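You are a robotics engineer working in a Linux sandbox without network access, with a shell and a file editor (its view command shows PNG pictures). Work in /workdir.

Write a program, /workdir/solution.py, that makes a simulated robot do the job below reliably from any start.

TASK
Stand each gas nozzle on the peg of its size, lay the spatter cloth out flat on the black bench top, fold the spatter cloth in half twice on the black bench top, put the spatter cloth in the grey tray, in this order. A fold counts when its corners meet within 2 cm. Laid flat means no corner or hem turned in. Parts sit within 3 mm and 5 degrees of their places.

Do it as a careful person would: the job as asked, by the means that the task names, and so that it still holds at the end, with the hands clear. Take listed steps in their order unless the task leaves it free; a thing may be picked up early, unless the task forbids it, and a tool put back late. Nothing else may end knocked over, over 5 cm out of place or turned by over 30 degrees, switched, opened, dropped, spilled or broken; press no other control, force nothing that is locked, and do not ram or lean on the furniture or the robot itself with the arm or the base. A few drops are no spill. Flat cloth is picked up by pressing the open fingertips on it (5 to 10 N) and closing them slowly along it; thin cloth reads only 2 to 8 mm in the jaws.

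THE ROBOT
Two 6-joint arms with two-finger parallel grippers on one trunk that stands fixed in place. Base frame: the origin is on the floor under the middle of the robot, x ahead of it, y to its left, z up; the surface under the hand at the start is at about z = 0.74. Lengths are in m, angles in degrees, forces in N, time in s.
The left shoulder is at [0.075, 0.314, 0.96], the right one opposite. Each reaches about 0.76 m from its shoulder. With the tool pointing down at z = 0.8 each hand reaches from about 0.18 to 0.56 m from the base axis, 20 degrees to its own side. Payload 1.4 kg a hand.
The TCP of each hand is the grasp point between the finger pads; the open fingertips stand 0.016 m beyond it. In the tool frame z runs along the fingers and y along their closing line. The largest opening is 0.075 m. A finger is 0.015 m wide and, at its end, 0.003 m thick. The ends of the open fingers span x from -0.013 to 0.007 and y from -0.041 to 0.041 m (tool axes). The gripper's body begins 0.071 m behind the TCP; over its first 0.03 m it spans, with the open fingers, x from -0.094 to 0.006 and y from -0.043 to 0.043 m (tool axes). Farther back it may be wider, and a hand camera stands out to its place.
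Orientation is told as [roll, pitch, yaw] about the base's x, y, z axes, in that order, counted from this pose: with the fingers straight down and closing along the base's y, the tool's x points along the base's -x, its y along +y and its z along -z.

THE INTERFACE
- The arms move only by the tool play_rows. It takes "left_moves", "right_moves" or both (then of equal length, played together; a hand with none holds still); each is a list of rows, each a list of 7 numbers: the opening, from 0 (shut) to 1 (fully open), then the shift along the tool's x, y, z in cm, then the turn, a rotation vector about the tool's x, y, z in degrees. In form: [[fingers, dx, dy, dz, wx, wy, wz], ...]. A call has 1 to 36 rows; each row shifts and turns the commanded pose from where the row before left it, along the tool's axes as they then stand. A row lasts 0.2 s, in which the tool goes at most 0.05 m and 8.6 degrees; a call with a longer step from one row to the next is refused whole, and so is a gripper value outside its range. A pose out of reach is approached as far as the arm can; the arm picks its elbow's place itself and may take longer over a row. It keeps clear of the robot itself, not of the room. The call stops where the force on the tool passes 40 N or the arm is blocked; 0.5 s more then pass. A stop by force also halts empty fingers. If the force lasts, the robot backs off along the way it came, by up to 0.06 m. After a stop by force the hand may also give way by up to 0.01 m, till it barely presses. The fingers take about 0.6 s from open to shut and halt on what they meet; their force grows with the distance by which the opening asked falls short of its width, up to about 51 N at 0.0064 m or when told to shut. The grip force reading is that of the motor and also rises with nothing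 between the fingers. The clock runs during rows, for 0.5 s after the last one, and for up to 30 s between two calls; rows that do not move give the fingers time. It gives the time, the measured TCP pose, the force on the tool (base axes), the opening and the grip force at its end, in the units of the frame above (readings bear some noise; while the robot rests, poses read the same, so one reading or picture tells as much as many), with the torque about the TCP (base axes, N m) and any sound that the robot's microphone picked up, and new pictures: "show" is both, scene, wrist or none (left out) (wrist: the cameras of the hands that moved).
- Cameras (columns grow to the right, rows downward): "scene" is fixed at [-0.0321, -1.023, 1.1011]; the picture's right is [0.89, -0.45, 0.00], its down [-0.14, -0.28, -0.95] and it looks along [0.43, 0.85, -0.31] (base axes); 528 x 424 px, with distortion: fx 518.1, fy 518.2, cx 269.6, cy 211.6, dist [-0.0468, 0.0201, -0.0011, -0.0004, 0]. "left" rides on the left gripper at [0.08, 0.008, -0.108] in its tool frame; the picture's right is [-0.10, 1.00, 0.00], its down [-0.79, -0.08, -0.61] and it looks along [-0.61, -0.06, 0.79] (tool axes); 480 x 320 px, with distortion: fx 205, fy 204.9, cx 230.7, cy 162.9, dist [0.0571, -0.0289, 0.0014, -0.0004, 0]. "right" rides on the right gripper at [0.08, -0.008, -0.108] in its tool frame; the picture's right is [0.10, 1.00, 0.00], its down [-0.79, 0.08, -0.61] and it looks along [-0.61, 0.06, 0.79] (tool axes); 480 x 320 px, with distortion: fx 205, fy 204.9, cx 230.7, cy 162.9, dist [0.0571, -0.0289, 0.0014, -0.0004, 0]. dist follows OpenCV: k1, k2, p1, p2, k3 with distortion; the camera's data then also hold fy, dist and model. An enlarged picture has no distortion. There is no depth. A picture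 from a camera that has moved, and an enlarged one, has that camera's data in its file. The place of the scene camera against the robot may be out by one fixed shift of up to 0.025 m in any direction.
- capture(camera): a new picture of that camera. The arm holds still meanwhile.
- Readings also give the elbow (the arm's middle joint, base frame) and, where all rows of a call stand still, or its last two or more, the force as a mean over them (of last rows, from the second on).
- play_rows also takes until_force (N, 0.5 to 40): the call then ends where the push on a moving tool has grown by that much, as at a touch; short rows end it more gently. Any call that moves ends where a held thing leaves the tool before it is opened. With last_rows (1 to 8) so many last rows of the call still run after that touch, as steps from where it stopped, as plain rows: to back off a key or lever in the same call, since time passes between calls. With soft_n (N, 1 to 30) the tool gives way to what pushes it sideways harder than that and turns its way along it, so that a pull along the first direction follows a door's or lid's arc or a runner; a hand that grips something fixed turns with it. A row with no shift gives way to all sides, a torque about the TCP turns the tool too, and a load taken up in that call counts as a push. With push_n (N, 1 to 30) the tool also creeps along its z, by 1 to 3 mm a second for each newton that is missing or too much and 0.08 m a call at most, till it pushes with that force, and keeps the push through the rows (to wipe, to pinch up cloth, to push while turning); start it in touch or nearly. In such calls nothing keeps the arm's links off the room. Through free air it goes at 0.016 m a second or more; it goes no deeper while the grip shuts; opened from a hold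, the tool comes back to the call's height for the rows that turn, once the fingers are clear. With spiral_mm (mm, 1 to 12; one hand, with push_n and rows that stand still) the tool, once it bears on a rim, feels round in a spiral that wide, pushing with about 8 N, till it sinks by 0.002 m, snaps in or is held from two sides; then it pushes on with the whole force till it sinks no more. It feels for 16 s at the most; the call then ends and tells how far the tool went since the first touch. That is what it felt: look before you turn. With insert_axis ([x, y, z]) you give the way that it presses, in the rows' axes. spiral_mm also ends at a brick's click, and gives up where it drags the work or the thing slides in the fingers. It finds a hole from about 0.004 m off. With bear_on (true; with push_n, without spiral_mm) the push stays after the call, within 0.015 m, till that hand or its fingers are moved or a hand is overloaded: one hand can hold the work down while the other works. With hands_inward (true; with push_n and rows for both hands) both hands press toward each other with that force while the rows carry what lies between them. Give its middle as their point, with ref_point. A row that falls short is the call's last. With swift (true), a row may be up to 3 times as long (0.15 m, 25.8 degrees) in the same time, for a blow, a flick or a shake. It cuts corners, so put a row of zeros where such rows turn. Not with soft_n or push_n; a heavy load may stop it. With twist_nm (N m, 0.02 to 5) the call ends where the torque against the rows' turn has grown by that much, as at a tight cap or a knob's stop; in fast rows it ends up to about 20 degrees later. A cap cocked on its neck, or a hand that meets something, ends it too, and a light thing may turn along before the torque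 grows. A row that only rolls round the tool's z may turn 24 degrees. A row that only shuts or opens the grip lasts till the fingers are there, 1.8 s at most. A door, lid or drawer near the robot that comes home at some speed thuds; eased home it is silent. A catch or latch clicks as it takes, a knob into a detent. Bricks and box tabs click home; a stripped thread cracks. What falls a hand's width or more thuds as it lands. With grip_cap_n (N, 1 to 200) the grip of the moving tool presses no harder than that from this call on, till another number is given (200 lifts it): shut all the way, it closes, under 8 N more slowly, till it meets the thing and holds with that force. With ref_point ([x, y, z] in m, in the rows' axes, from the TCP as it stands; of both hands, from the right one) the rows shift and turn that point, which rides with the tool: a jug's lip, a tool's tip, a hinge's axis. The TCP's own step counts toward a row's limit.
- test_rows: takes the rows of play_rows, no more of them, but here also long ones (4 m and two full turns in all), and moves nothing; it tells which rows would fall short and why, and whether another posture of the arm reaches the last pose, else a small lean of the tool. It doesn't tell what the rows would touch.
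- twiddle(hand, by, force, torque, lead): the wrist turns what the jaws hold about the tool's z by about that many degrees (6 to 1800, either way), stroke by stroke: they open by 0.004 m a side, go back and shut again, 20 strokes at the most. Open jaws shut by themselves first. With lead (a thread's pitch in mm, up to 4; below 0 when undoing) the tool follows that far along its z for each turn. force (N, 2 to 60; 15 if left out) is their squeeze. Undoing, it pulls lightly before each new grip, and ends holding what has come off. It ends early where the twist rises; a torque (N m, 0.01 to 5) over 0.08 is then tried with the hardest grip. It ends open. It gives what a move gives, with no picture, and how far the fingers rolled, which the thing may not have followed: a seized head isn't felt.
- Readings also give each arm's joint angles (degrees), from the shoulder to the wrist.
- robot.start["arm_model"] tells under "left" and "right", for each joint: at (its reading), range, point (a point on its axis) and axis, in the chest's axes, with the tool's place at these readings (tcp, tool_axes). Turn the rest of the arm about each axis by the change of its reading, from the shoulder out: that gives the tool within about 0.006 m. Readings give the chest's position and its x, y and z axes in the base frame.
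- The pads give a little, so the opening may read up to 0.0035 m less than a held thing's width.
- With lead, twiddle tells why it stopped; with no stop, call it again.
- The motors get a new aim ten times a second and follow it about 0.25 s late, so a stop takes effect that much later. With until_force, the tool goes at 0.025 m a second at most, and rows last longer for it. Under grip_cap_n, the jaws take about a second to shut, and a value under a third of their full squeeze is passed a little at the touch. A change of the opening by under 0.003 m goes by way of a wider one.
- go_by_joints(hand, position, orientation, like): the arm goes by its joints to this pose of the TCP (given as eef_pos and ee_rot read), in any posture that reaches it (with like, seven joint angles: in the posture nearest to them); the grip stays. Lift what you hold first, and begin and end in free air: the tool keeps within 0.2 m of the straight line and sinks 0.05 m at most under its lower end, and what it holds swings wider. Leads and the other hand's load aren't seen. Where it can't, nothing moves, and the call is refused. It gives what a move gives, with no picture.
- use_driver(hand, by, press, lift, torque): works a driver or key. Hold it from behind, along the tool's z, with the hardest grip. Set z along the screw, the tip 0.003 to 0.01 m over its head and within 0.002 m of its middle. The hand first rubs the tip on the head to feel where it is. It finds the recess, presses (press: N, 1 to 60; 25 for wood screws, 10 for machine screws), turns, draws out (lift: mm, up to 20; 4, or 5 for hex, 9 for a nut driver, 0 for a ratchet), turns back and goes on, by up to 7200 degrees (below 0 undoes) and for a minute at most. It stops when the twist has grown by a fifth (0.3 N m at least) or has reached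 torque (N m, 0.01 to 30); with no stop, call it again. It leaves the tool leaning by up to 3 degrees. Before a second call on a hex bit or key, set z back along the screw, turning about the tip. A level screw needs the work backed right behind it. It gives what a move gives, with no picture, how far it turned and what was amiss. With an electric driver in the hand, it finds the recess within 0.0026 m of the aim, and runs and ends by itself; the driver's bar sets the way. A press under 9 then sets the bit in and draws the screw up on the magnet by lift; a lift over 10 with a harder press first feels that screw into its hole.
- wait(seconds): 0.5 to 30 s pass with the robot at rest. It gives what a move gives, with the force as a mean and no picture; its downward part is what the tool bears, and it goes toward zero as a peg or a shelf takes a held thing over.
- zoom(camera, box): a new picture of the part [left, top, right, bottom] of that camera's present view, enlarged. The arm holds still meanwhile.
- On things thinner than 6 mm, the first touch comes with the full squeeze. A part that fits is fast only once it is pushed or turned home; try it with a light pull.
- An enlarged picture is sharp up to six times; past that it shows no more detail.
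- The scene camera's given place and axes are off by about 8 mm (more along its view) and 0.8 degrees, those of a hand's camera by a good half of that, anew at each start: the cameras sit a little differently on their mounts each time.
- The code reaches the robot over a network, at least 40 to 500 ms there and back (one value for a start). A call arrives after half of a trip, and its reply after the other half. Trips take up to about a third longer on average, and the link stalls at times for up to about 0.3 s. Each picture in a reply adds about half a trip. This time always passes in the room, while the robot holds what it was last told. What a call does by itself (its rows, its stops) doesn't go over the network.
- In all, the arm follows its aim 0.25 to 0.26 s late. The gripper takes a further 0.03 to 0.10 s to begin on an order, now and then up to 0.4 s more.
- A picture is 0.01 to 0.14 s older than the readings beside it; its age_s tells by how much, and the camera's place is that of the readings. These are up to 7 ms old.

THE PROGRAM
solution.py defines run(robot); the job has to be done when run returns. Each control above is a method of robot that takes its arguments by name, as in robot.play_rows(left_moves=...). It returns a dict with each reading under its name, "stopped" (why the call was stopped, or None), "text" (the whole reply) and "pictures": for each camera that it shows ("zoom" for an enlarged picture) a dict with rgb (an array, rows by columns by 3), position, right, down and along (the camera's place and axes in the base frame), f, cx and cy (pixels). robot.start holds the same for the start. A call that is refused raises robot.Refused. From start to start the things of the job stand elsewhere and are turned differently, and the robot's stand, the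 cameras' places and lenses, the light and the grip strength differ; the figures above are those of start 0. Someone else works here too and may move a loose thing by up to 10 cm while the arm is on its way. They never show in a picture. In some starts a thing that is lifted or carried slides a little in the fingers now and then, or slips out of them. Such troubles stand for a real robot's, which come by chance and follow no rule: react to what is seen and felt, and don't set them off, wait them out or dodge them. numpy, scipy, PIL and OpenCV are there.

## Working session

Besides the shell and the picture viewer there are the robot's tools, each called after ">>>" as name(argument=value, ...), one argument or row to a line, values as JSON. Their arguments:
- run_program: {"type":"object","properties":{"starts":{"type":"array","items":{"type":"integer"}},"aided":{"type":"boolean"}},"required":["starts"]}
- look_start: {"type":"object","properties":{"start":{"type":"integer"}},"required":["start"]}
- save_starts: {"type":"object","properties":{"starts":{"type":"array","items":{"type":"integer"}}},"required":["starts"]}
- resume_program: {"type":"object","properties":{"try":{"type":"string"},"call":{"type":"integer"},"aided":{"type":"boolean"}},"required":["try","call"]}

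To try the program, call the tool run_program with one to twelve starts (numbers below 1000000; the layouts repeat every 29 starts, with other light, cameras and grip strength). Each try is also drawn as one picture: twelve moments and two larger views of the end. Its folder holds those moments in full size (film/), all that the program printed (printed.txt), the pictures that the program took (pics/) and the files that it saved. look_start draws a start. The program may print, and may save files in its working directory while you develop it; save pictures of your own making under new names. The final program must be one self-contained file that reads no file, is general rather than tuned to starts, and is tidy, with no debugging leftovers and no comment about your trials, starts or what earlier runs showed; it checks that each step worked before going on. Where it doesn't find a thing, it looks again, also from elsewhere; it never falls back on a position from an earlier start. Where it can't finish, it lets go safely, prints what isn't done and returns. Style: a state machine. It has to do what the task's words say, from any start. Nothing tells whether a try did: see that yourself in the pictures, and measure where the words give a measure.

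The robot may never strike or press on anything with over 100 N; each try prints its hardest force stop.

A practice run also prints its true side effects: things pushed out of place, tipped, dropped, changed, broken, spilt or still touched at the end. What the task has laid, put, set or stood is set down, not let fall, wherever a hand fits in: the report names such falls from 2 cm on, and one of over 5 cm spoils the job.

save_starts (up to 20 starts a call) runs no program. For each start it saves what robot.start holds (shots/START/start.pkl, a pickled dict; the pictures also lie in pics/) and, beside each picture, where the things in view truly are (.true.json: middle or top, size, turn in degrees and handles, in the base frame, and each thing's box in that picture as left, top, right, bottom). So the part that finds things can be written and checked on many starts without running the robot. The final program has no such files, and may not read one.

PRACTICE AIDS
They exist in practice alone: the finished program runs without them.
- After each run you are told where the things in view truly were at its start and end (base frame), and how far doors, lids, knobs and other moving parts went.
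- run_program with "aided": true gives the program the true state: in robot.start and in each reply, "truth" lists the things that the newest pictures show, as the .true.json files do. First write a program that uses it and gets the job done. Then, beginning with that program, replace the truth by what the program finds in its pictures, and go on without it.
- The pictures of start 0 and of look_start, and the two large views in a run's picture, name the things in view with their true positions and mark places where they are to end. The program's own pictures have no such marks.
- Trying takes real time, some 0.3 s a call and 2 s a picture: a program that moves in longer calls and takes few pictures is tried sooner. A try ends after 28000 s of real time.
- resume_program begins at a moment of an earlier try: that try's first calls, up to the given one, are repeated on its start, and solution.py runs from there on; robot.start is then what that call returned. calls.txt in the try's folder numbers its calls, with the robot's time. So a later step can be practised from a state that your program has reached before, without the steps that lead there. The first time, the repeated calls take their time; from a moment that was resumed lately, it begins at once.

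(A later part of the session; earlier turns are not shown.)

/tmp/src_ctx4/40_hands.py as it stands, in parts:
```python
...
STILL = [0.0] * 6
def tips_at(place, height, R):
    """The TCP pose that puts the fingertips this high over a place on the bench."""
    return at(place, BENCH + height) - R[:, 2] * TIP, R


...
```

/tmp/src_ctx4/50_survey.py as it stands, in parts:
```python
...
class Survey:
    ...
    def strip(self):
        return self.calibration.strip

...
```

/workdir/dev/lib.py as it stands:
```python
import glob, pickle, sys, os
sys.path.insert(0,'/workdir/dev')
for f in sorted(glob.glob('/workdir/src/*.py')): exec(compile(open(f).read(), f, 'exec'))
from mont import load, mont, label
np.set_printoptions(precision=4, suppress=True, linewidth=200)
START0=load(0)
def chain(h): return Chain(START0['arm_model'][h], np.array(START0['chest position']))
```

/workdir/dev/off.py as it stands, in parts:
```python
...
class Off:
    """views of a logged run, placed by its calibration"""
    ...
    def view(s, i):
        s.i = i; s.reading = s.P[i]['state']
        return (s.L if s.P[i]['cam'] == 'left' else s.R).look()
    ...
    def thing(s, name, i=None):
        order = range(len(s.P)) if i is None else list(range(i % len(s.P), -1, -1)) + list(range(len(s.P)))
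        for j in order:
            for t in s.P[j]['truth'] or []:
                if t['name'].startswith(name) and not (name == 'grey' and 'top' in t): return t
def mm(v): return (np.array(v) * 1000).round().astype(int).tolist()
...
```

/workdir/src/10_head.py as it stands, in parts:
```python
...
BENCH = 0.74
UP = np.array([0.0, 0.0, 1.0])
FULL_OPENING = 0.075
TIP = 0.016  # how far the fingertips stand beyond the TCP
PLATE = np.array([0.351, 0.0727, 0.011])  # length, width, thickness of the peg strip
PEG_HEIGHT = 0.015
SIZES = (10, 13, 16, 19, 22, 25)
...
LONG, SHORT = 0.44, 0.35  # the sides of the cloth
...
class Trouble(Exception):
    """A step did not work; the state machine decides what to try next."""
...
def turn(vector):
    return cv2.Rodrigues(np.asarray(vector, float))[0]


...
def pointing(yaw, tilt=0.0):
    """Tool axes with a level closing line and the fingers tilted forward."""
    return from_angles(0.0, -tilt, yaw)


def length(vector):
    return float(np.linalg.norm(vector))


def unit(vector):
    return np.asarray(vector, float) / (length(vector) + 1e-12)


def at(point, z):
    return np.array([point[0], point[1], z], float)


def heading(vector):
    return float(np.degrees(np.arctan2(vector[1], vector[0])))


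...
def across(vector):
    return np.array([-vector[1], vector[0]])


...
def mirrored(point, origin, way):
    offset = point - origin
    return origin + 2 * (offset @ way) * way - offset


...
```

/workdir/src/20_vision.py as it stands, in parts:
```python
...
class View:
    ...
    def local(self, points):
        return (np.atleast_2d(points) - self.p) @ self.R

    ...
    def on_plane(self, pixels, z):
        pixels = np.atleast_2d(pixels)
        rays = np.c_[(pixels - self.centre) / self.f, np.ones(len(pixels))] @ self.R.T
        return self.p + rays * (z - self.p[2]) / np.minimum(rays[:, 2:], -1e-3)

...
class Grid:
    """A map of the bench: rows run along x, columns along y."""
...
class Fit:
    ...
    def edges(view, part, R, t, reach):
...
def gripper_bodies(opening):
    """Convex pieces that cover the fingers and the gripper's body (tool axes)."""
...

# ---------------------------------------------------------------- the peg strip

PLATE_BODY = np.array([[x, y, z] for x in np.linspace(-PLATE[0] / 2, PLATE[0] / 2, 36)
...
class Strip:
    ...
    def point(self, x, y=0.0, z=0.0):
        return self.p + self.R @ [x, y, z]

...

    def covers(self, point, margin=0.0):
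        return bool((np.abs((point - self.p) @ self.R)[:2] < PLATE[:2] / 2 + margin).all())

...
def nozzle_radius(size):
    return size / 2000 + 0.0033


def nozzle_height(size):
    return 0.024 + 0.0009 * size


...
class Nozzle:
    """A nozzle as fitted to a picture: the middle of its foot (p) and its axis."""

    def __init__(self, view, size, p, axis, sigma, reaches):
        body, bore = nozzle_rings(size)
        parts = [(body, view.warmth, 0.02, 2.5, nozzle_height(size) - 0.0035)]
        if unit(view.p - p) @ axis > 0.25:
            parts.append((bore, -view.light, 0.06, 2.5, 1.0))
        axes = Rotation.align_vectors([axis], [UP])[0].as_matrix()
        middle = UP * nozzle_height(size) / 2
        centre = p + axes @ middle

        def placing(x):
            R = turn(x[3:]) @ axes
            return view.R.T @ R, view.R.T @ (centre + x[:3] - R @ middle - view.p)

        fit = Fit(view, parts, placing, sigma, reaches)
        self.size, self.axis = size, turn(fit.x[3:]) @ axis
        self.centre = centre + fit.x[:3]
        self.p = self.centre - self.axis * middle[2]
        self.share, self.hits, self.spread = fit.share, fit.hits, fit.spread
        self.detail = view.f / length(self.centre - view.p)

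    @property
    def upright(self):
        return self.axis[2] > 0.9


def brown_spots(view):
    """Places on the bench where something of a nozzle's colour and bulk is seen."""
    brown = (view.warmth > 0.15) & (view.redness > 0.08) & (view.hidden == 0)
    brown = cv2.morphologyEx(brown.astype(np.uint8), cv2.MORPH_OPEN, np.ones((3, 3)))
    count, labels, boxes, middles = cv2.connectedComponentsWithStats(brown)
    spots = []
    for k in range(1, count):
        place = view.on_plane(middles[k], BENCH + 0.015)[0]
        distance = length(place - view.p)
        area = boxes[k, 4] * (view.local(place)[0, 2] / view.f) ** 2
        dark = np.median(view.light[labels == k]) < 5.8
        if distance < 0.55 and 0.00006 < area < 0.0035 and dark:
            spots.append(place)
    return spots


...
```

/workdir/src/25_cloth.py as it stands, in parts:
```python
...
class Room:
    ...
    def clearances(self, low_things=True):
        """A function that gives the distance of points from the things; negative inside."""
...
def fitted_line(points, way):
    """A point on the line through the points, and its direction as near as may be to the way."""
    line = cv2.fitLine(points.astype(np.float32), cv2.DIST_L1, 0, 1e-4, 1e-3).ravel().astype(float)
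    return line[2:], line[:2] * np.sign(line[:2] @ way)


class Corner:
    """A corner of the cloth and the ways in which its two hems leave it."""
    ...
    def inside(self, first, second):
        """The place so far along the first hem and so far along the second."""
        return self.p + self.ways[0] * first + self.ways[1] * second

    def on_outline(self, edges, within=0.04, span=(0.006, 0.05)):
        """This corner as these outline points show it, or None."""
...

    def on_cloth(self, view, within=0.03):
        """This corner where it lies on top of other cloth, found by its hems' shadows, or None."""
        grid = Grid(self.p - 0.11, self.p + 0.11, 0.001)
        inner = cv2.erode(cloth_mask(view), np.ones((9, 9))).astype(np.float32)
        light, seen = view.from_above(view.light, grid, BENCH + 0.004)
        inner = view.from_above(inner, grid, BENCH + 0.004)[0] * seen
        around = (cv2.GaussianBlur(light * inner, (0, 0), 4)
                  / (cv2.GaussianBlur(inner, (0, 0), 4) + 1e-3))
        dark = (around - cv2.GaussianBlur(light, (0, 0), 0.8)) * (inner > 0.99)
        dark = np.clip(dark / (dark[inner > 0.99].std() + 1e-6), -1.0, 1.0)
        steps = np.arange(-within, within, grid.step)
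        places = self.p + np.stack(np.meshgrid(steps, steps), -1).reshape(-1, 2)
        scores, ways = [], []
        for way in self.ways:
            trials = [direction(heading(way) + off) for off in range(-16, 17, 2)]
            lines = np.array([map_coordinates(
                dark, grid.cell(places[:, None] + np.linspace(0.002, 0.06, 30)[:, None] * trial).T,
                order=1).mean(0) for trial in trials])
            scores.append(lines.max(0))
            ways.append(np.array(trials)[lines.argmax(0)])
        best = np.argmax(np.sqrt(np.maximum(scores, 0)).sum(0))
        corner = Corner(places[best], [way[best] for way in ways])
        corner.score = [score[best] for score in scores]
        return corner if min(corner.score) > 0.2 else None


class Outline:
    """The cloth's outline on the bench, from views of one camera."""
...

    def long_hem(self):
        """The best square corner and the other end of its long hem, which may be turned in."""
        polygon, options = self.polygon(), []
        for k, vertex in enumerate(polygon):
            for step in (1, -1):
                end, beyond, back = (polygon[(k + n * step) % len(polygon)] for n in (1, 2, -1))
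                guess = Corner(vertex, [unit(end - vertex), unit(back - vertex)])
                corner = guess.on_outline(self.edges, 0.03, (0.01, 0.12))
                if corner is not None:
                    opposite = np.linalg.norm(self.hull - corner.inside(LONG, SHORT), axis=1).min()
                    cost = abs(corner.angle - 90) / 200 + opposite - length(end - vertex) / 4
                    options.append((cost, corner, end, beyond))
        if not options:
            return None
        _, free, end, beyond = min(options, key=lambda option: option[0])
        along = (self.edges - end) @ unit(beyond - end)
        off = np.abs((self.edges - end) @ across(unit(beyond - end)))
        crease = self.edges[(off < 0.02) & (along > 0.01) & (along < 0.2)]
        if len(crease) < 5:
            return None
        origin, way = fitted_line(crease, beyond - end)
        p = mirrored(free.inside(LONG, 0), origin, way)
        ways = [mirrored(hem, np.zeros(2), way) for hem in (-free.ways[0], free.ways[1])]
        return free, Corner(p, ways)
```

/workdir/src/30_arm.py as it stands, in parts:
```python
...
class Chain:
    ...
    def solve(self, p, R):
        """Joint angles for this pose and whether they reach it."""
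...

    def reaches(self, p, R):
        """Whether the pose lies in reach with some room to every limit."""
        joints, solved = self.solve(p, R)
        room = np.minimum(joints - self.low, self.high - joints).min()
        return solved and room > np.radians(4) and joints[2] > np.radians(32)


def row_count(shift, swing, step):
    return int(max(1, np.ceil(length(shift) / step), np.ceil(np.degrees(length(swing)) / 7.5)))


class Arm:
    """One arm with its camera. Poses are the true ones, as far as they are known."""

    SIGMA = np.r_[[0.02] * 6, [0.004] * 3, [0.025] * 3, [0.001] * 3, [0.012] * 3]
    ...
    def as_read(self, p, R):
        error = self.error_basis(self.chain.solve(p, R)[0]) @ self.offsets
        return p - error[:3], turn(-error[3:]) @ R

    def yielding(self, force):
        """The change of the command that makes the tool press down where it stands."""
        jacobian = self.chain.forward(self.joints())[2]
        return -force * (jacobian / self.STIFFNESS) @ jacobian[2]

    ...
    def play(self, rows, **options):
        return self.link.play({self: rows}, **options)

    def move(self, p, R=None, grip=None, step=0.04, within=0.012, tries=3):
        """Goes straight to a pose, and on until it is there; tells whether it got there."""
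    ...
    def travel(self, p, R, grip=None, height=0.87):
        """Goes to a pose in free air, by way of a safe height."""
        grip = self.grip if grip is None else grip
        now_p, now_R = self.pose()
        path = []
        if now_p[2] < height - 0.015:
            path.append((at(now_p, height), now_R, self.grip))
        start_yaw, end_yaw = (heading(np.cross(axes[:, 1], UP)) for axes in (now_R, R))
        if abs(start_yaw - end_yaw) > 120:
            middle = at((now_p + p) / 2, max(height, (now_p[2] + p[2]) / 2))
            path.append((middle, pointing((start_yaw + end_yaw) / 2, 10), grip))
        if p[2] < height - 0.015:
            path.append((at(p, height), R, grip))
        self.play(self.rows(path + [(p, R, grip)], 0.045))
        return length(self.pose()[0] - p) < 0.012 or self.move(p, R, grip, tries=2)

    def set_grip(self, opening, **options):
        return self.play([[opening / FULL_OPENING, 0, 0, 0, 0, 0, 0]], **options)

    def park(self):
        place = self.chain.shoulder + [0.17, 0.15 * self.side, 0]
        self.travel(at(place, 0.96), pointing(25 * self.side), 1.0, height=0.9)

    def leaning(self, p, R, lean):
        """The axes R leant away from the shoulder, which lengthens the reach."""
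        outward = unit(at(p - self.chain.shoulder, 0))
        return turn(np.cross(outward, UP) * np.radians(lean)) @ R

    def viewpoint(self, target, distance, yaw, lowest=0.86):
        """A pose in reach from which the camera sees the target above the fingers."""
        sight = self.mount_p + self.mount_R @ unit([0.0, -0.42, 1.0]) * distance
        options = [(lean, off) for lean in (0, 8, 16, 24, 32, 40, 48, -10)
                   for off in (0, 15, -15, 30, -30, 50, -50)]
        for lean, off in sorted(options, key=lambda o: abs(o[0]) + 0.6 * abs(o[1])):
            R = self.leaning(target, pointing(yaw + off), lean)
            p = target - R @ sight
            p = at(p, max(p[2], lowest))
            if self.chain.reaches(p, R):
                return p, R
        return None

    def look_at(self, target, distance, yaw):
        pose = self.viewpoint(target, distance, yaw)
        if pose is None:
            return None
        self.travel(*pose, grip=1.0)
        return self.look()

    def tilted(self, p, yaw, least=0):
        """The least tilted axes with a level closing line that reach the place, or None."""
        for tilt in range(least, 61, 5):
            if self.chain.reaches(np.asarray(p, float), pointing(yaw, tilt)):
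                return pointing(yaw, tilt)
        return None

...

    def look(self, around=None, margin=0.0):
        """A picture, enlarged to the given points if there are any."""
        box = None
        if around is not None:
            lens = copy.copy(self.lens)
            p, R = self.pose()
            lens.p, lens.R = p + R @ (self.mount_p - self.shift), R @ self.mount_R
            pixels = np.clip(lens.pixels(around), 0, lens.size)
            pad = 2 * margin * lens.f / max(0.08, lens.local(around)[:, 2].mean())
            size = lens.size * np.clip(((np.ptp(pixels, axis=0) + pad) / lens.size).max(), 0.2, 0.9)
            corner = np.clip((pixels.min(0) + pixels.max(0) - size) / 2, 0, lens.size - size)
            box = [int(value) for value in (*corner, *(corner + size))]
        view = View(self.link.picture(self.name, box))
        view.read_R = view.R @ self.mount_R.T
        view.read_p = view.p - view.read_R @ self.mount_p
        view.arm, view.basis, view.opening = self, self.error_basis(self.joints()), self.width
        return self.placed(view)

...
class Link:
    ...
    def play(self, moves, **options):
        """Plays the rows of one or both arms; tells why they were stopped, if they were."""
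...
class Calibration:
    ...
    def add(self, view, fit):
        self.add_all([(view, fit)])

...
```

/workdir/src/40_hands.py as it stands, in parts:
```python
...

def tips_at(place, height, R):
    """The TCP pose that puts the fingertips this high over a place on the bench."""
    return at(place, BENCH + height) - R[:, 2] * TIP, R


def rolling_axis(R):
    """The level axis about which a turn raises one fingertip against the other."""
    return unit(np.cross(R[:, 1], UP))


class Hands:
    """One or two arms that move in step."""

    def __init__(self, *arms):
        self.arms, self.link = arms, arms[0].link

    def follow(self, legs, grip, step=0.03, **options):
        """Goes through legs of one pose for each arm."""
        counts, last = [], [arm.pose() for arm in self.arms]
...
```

View /workdir/view/a.png

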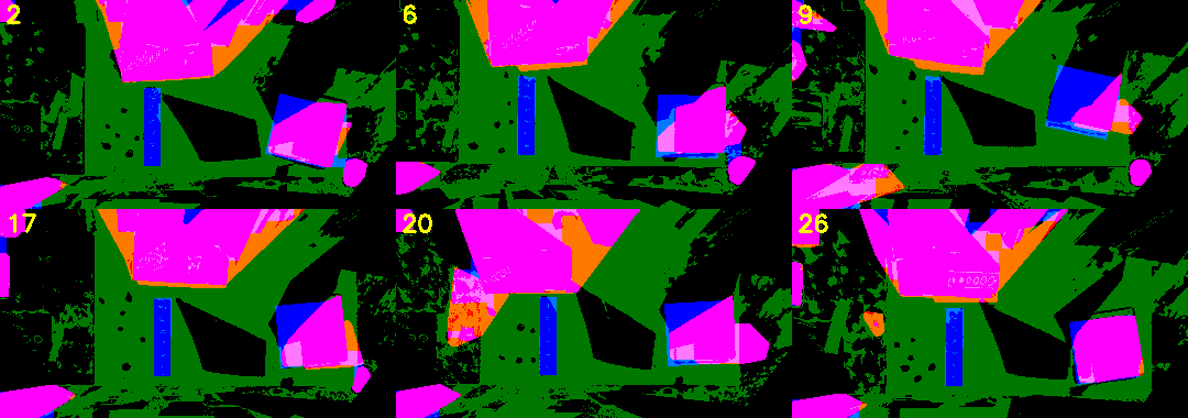

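```bash
cd /workdir && python - <<'E'
s=open('src/25_cloth.py').read()
old=s[s.index("    def long_hem(self):"):]
new='''    def long_hem(self):
        """The best square corner, and where the other end of its long hem lies if turned in."""
        polygon, options = self.polygon(), []
        for k, vertex in enumerate(polygon):
            ways = [unit(polygon[(k + step) % len(polygon)] - vertex) for step in (1, -1)]
            for guess in (Corner(vertex, ways), Corner(vertex, ways[::-1])):
                corner = guess.on_outline(self.edges, 0.03, (0.01, 0.14))
                if corner is not None:
                    opposite = np.linalg.norm(self.hull - corner.inside(LONG, SHORT), axis=1).min()
                    options.append((abs(corner.angle - 90) / 200 + opposite, corner))
        if not options:
            return None
        free = min(options, key=lambda option: option[0])[1]
        inward = across(free.ways[0]) * np.sign(across(free.ways[0]) @ free.ways[1])
        along, deep = ((self.edges - free.p) @ way for way in (free.ways[0], inward))
        hem_end = along[np.abs(deep) < 0.01].max()
        crease = self.edges[(deep > 0.015) & (deep < 0.15) & (along > hem_end - 0.03)]
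        if len(crease) < 5:
            return None
        origin, way = fitted_line(crease, inward)
        ways = [mirrored(hem, np.zeros(2), way) for hem in (-free.ways[0], inward)]
        return free, Corner(mirrored(free.inside(LONG, 0), origin, way), ways)
'''
s=s.replace(old,new)
s=s.replace("""        dark = np.clip(dark / (dark[inner > 0.99].std() + 1e-6), -1.0, 1.0)
""","""        dark = np.clip(dark / np.sqrt((dark ** 2).sum() / (inner.sum() + 1) + 1e-12), -1.0, 1.0)
""")
open('src/25_cloth.py','w').write(s)
E
cat > /tmp/a.py <<'E'
exec(open('/workdir/dev/off.py').read())
import time
ims=[]
for k in (2,6,9,17,20,26):
    o=Off(f'035_start{k}'); n=len(o.P); c=np.array(o.thing('spatter')['own_corners'])[:,:2]
    for vs in ([n-21],[n-19],[n-22,n-21]):
        O=Outline([o.view(i) for i in vs]); h=O.long_hem()
        if h: print(k,vs,O.whole,len(O.polygon()),round(O.area,3),mm(h[0].p-c[1]),mm(h[1].p-c[0]),'rel',mm(h[1].p-c[0]-h[0].p+c[1]),round(h[0].angle),[round(heading(w)) for w in h[1].ways],round(heading(c[3]-c[0])))
    q0=Corner(c[0]+[.01,-.012],h[1].ways)
    for i in [i for i,p in enumerate(o.P) if p['box'] and i<25][:4]:
        t0=time.time(); q=q0.on_cloth(o.view(i),.035); print('     ',i,q and (mm(q.p-c[0]),np.round(q.score,2).tolist(),[round(heading(w)) for w in q.ways]))
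E
python /tmp/a.py
```

```text
2 [12] True 6 0.089 [-11, 2] [-13, -11] rel [-1, -13] 88 [140, 50] 54
2 [14] True 5 0.088 [-11, 1] [-10, -12] rel [1, -13] 88 [141, 51] 54
2 [11, 12] True 6 0.09 [-11, 2] [39, -7] rel [51, -9] 88 [158, 68] 54
      16 ([0, -9], [0.7400000095367432, 0.38999998569488525], [144, 56])
      18 ([-2, -9], [0.5899999737739563, 0.5400000214576721], [144, 56])
      20 ([0, -6], [0.8199999928474426, 0.6299999952316284], [146, 56])
      22 ([-2, -9], [0.7400000095367432, 0.41999998688697815], [144, 54])
6 [13] True 4 0.083 [-13, -12] [-17, -48] rel [-4, -35] 89 [126, 36] 41
6 [15] True 5 0.082 [-13, -12] [-16, -43] rel [-2, -31] 89 [126, 36] 41
6 [12, 13] True 5 0.086 [-13, -12] [-19, -43] rel [-6, -31] 89 [125, 35] 41
      17 ([-1, -3], [0.8399999737739563, 0.3700000047683716], [131, 41])
      19 ([-2, -5], [0.9300000071525574, 0.44999998807907104], [129, 41])
      21 ([-1, -3], [0.9700000286102295, 0.4399999976158142], [131, 41])
      23 ([-1, -4], [0.6899999976158142, 0.3400000035762787], [129, 41])
9 [12] True 5 0.084 [-17, -2] [-26, -29] rel [-8, -26] 90 [132, 42] 48
9 [14] True 5 0.083 [-16, -4] [-24, -34] rel [-8, -30] 90 [132, 42] 48
9 [11, 12] True 6 0.092 [-17, -2] [29, -25] rel [46, -22] 89 [149, 59] 48
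      16 ([2, -4], [0.8500000238418579, 0.3700000047683716], [137, 49])
      18 ([1, -6], [0.7400000095367432, 0.550000011920929], [137, 49])
      20 ([2, -4], [0.8999999761581421, 0.41999998688697815], [139, 49])
      22 ([2, -6], [0.7699999809265137, 0.2800000011920929], [137, 49])
17 [12] True 4 0.085 [-15, 0] [-22, -18] rel [-7, -18] 89 [128, 38] 43
17 [14] True 4 0.085 [-14, 0] [-23, -20] rel [-9, -20] 89 [128, 38] 43
17 [11, 12] True 5 0.092 [-17, 0] [17, -18] rel [34, -18] 87 [141, 51] 43
      16 ([-2, -5], [0.8999999761581421, 0.30000001192092896], [133, 45])
      18 ([-2, -5], [0.6899999976158142, 0.3799999952316284], [135, 45])
      20 ([-3, -2], [0.9399999976158142, 0.41999998688697815], [135, 45])
      22 ([-4, -6], [0.7900000214576721, 0.30000001192092896], [131, 45])
20 [12] True 5 0.093 [-8, 12] [-17, 25] rel [-9, 13] 88 [124, 34] 37
20 [14] True 5 0.092 [-7, 11] [-19, 17] rel [-12, 6] 89 [124, 34] 37
20 [11, 12] True 7 0.098 [-7, 12] [75, 16] rel [82, 4] 88 [158, 68] 37
      16 None
      18 None
      20 None
      22 None
26 [12] False 5 0.082 [-17, -8] [-21, -39] rel [-4, -32] 89 [128, 38] 43
26 [14] False 4 0.082 [-16, -8] [-18, -36] rel [-2, -28] 88 [129, 39] 43
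26 [11, 12] False 6 0.09 [-17, -8] [-17, -36] rel [0, -28] 89 [130, 40] 43
      16 None
      18 ([0, -5], [0.5799999833106995, 0.30000001192092896], [132, 44])
      20 ([1, -4], [0.9300000071525574, 0.3100000023841858], [134, 46])
      22 None
```

```bash
cd /workdir && python - <<'E'
s=open('src/25_cloth.py').read()
s=s.replace("def on_cloth(self, view, within=0.03):","def on_cloth(self, view, within=0.05):").replace("Grid(self.p - 0.11, self.p + 0.11, 0.001)","Grid(self.p - 0.12, self.p + 0.12, 0.001)").replace("range(-16, 17, 2)","range(-18, 19, 2)")
open('src/25_cloth.py','w').write(s)

s=open('src/20_vision.py').read()
old=s[s.index("def brown_spots(view):"):]
new='''def brown_spots(view, z=BENCH):
    """Places where something of a nozzle's colour and bulk is seen."""
    brown = (view.warmth > 0.12) & (view.redness > 0.06) & (view.hidden == 0)
    brown = cv2.morphologyEx(brown.astype(np.uint8), cv2.MORPH_OPEN, np.ones((3, 3)))
    count, labels, boxes, middles = cv2.connectedComponentsWithStats(brown)
    spots = []
    for k in range(1, count):
        place = view.on_plane(middles[k], z + 0.015)[0]
        area = boxes[k, 4] * (view.local(place)[0, 2] / view.f) ** 2
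        if length(place - view.p) < 0.55 and 0.00006 < area < 0.0035:
            if np.median(view.light[labels == k]) < 5.9:
                spots.append(place)
    return spots


def standing_nozzle(view, place, z=BENCH, sizes=SIZES):
    """The best fit of an upright nozzle near this place."""
    reach = np.clip(0.007 * view.f / length(place - view.p), 4, 30)
    sigma = [0.01, 0.01, 0.001, 0.005, 0.005, 0.005]
    reaches = (reach, reach * 0.6, max(2.5, reach * 0.3), 2.5)
    return max((Nozzle(view, size, at(place, z), UP, sigma, reaches) for size in sizes),
               key=lambda nozzle: nozzle.hits * nozzle.share)
'''
s=s.replace(old,new)
s=s.replace('''    @property
    def upright(self):
        return self.axis[2] > 0.9
''','''    @property
    def fits(self):
        return self.share > 0.55 and self.hits > 25
''')
s=s.replace("""        self.detail = view.f / length(self.centre - view.p)
""","")
s=s.replace('''# ---------------------------------------------------------------- the peg strip
''','''def gripper_points(opening):
    """Points all through the fingers, the gripper's body and its camera (tool axes)."""
    camera = np.array([[x, y, z] for x in (0.03, 0.105) for y in (-0.03, 0.03)
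                       for z in (-0.09, -0.135)])
    return np.vstack([np.linspace(body[:, None], body[None], 7).reshape(-1, 3)
                      for body in gripper_bodies(opening) + [camera]])


# ---------------------------------------------------------------- the peg strip
''')
s=s.replace('''    def covers(self''','''    def space(self):
        """Points round the strip with the nozzles on it."""
        return np.array([self.point(x, y * wide, z) for x in np.linspace(-0.16, 0.16, 17)
                         for y in (-1, 1) for wide, z in ((0.022, PLATE[2]), (0.014, 0.06))])

    def covers(self''')
open('src/20_vision.py','w').write(s)

s=open('src/30_arm.py').read()
old=s[s.index("    def reaches(self, p, R):"):s.index("def row_count")]
s=s.replace(old,"\n")
s=s.replace('''    def yielding(self, force):''','''    def reaches(self, p, R):
        """Whether the pose lies in reach with some room to every limit."""
        chain = self.chain
        joints, solved = chain.solve(np.asarray(p, float), R)
        if solved:
            joints, solved = chain.solve(*self.as_read(p, R))
        room = np.minimum(joints - chain.low, chain.high - joints).min()
        return solved and room > np.radians(4) and joints[2] > np.radians(36)

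    def tips(self):
        p, R = self.pose()
        return p + R[:, 2] * TIP

    def yielding(self, force):''')
s=s.replace("self.chain.reaches(","self.reaches(")
old=s[s.index("    def tilted(self"):s.index("    def look(self")]
new='''    def tilted(self, place, yaw, least=0):
        """The least tilted axes with a level closing line that reach the place on the bench."""
        for tilt in range(least, 46, 5):
            R = pointing(yaw, tilt)
            if all(self.reaches(*tips_at(place, height, R)) for height in (0.0, 0.08)):
                return R
        raise Trouble(f'the {self.name} hand does not reach the cloth')

    def stretched(self, place, height, R):
        """The pose with the fingertips over the place, leant as far as the reach asks."""
        for lean in range(0, 81, 4):
            pose = tips_at(place, height, self.leaning(at(place, 0), R, lean))
            if self.reaches(*pose):
                return pose
        raise Trouble(f'the {self.name} hand does not reach far enough')

    def look_from(self, p, yaw, grip=1.0):
        self.travel(*self.stretched(p, p[2] - BENCH - TIP, pointing(yaw)), grip=grip)
        return self.look()

'''
s=s.replace(old,new)
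s=s.replace('''def row_count(''','''def tips_at(place, height, R):
    """The TCP pose that puts the fingertips this high over a place on the bench."""
    return at(place, BENCH + height) - R[:, 2] * TIP, R


def rolling_axis(R):
    """The level axis about which a turn raises one fingertip against the other."""
    return unit(np.cross(R[:, 1], UP))


def row_count(''')
s=s.replace('''        start_yaw, end_yaw = (heading''','''        if now_p[0] < 0.27 and abs(now_p[1]) < 0.3 and length((p - now_p)[:2]) > 0.1:
            path.append(([0.29, now_p[1], max(height, now_p[2])], now_R, self.grip))
        start_yaw, end_yaw = (heading''')
s=s.replace('''        place = self.chain.shoulder + [0.17, 0.15 * self.side, 0]
        self.travel(at(place, 0.96), pointing(25 * self.side), 1.0, height=0.9)
''','''        place = at(self.chain.shoulder + [0.17, 0.15 * self.side, 0], 0.96)
        if length(self.pose()[0] - place) > 0.03:
            self.travel(place, pointing(25 * self.side), 1.0, height=0.9)
''')
open('src/30_arm.py','w').write(s)

s=open('src/40_hands.py').read()
old=s[s.index("def tips_at("):s.index("class Hands:")]
s=s.replace(old,"")
open('src/40_hands.py','w').write(s)
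E
cat > src/60_nozzles.py <<'E'


# ---------------------------------------------------------------- standing the nozzles

def nozzle_grasp(size, foot, R):
    """The TCP that holds the round foot of an upright nozzle just behind the fingertips."""
    height = 0.002 + nozzle_height(size) / 4 + 0.005 * length(R[:2, 2])
    return foot + UP * height - R[:, 2] * (TIP - 0.006)


def nozzle_opening(size, room):
    return 2 * (nozzle_radius(size) + room)


class NozzleWork:
    """Finds the nozzles and stands them on their pegs with one hand."""

    # along and across the strip, the hand's yaw
    LOOKS = [(-0.09, 0.15, 0), (0.07, 0.17, 60), (0.04, 0.15, -60), (-0.16, 0.26, 45),
             (0.0, 0.33, 60), (0.0, -0.08, -50), (-0.2, 0.02, 0)]
    HOVER = 0.075

    def __init__(self, arm, strip, room):
        self.arm, self.strip, self.room = arm, strip, room
        self.loose, self.seated = {}, set()

    def search(self):
        """Looks round until every nozzle is accounted for."""
        self.loose = {}
        for x, y, yaw in self.LOOKS:
            view = self.arm.look_at(self.strip.point(x, y), 0.3, yaw)
            if view is None:
                continue
            self.room.add(view)
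            clearance = self.room.clearances(low_things=False)
            for spot in brown_spots(view):
                known = any(length((spot - other.p)[:2]) < 0.025 for other in self.loose.values())
                if not known and not self.strip.covers(spot) and clearance([spot])[0] > -0.01:
                    nozzle = self.identify(spot)
                    if nozzle is not None and nozzle.size not in self.seated:
                        self.loose[nozzle.size] = nozzle
            if len(self.loose) + len(self.seated) == len(SIZES):
                break

    def identify(self, place, margin=0.04):
        """The nozzle that an enlarged picture shows near this place, or None."""
        view = self.arm.look([at(place, BENCH + 0.02)], margin)
        spots = [spot for spot in brown_spots(view) if length((spot - place)[:2]) < 0.025]
        if not spots:
            return None
        nozzle = standing_nozzle(view, min(spots, key=lambda spot: length((spot - place)[:2])))
        return nozzle if nozzle.fits else None

    def best_yaw(self, size, foot, tilt, room, liked, clearance):
        """The yaw that keeps the hand clearest of other things there, with that clearance."""
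        others = [(other.size, other.p) for other in self.loose.values() if other.size != size]
        others += [(other, self.strip.seat(other)) for other in self.seated]
        body = gripper_points(nozzle_opening(size, room))
        outward, options = heading(foot - self.arm.chain.shoulder), []
        for yaw in outward + np.arange(-100, 101, 10):
            R = pointing(yaw, tilt)
            points = body @ R.T + nozzle_grasp(size, foot, R)
            gaps = [0.012, (clearance(points) + 0.2 * (points[:, 2] - BENCH)).min() - 0.01]
            for other, p in others:
                beside = np.linalg.norm((points - p)[:, :2], axis=1) - nozzle_radius(other)
                gaps.append(np.maximum(beside, points[:, 2] - p[2] - nozzle_height(other)).min())
            if foot[2] < BENCH + PLATE[2] / 2:
                beside = np.abs((points - self.strip.p) @ self.strip.R) - PLATE * [0.5, 0.5, 1]
                gaps.append(beside.max(1).min())
            options.append((min(gaps) - abs(yaw - liked) * 3e-5, yaw))
        for gap, yaw in sorted(options, reverse=True):
            R = pointing(yaw, tilt)
            p = nozzle_grasp(size, foot, R)
            if self.arm.reaches(p, R) and self.arm.reaches(p + UP * self.HOVER, R):
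                return gap, yaw
        return -np.inf, outward

    def plan(self, nozzle):
        """The worth of the best way to move this nozzle, and the hand's axes at both ends."""
        clearance = self.room.clearances(low_things=False)
        seat, plans = self.strip.seat(nozzle.size), []
        for tilt in (0, 10, 20, 28, 35, 42):
            put_gap, put_yaw = self.best_yaw(nozzle.size, seat, tilt, 0.005, 0, clearance)
            if put_gap > -np.inf:
                gap, yaw = self.best_yaw(nozzle.size, nozzle.p, tilt, 0.008, put_yaw, clearance)
                plans.append((min(gap, put_gap, 0.008), pointing(yaw, tilt), pointing(put_yaw, tilt)))
                if plans[-1][0] >= 0.008:
                    break
        return max(plans, key=lambda plan: plan[0])

    def choose(self):
        """The largest nozzle that can be taken freely, else the one with the most room."""
        options = []
        for size in sorted(self.loose, reverse=True):
            options.append((*self.plan(self.loose[size]), size))
            if options[-1][0] >= 0.008:
                break
        worth, take_R, put_R, size = max(options, key=lambda option: option[0])
        if worth < -0.01:
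            raise Trouble('no nozzle can be taken')
        return size, take_R, put_R

    def take(self, size, R):
        """Picks the nozzle up; gives its foot and axis in the tool's axes."""
        arm, opening = self.arm, nozzle_opening(size, 0.008)
        nozzle = self.loose.pop(size)
        above = nozzle_grasp(size, nozzle.p, R) + UP * self.HOVER
        arm.travel(above, R, opening / FULL_OPENING, height=0.84)
        for height in (0.03, 0.0):
            nozzle = self.identify(nozzle.p, 0.03)
            if nozzle is None or nozzle.size != size:
                raise Trouble(f'the {size} mm nozzle is not where it was')
            goal = nozzle_grasp(size, nozzle.p, R) + UP * height
            arm.move(goal + UP * 0.003, R, step=0.012, tries=1)
        arm.move(goal, R, step=0.005, within=0.002)
        p, R = arm.pose()
        arm.set_grip(0.0, grip_cap_n=self.GRIP)
        if abs(arm.width - 2 * nozzle_radius(size) + 0.001) > 0.003:
            self.release(size)
            raise Trouble(f'the {size} mm nozzle is not in the fingers')
        foot = R.T @ (nozzle.p - p) * [1, 0, 1]
        arm.move(p + UP * self.HOVER, R, step=0.02, tries=1)
        return foot, unit(R.T @ UP * [1, 0, 1])

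    GRIP = 200

    def holds(self, size):
        if self.arm.width < 2 * nozzle_radius(size) - 0.008:
            raise Trouble(f'the {size} mm nozzle has slipped out')

    def aim(self, size, foot, axis):
        """The pose that seats the held nozzle, from pictures of the peg and of the fingers."""
        arm = self.arm
        view = arm.look()
        fit = self.strip.fit(view, (0.002, 0.008), (6, 4, 3, 2))
        change = fit.x if fit.share > 0.4 and fit.hits > 30 else np.zeros(6)
        back = turn(change[3:]).T
        top = self.strip.seat(size) + UP * PEG_HEIGHT
        top = view.p + back @ (top - view.p - change[:3])
        p, R = view.tool_p, view.tool_R
        view = arm.look([p + R @ (foot + axis * 0.015)], 0.028)
        held = Nozzle(view, size, p + R @ foot, R @ axis, [0.001, 0.001, 0.003, 0.03, 0.03, 0.001],
                      (20, 12, 7, 4, 2.5))
        self.seen = fit, held, R.T @ (held.p - p) - foot
        if held.fits:
            foot, axis = R.T @ (held.p - p), R.T @ held.axis
        R = turn(np.cross(R @ axis, back @ UP)) @ R
        return top - UP * PEG_HEIGHT - R @ foot, R

    def put(self, size, R, foot, axis):
        arm = self.arm
        home = self.strip.seat(size) - R @ foot
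        arm.travel(home + UP * 0.065, R, height=0.84)
        for _ in range(3):
            self.holds(size)
            arm.move(home + UP * (PEG_HEIGHT + 0.018), R, step=0.015, within=0.004, tries=2)
            self.holds(size)
            home, R = self.aim(size, foot, axis)
            if self.insert(home, R):
                self.release(size)
                return
        self.release(size)
        raise Trouble(f'the {size} mm nozzle does not go on its peg')

    def insert(self, home, R):
        """Lowers the nozzle over the peg; tells whether it went home."""
        arm = self.arm
        for height in (0.01, 0.005, 0.003, 0.003, 0.003, 0.003, 0.003):
            arm.move(home + UP * (PEG_HEIGHT + height), R, step=0.005, tries=1)
            if height < 0.004 and length((arm.pose()[0] - home)[:2]) < 0.0007:
                break
        for height in (0.009, 0.0, -0.002):
            arm.move(home + UP * height, R, step=0.003, tries=1)
        if (arm.pose()[0] - home)[2] > 0.006:
            arm.play([[0.0, *STILL]] * 3, push_n=10, spiral_mm=4,
                     insert_axis=[float(value) for value in R.T @ -UP])
        return (arm.pose()[0] - home)[2] < 0.006

    def release(self, size):
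        grip = nozzle_opening(size, 0.005) / FULL_OPENING
        p, R = self.arm.pose()
        self.arm.set_grip(grip * FULL_OPENING)
        self.arm.move(p + UP * 0.065, R, step=0.015, tries=1)

    def sits(self, size):
        """Whether an enlarged picture shows the right nozzle down on this peg."""
        seat = self.strip.seat(size)
        view = self.arm.look([seat + UP * 0.02], 0.035)
        nozzle = standing_nozzle(view, seat, seat[2], [size])
        self.sat = nozzle
        return nozzle.fits and length(nozzle.p - seat) < 0.006

    def move_one(self):
        size, take_R, put_R = self.choose()
        self.put(size, put_R, *self.take(size, take_R))
        if not self.sits(size):
            raise Trouble(f'the {size} mm nozzle is not seen on its peg')
        self.seated.add(size)
E
```

```text
(no output)
```

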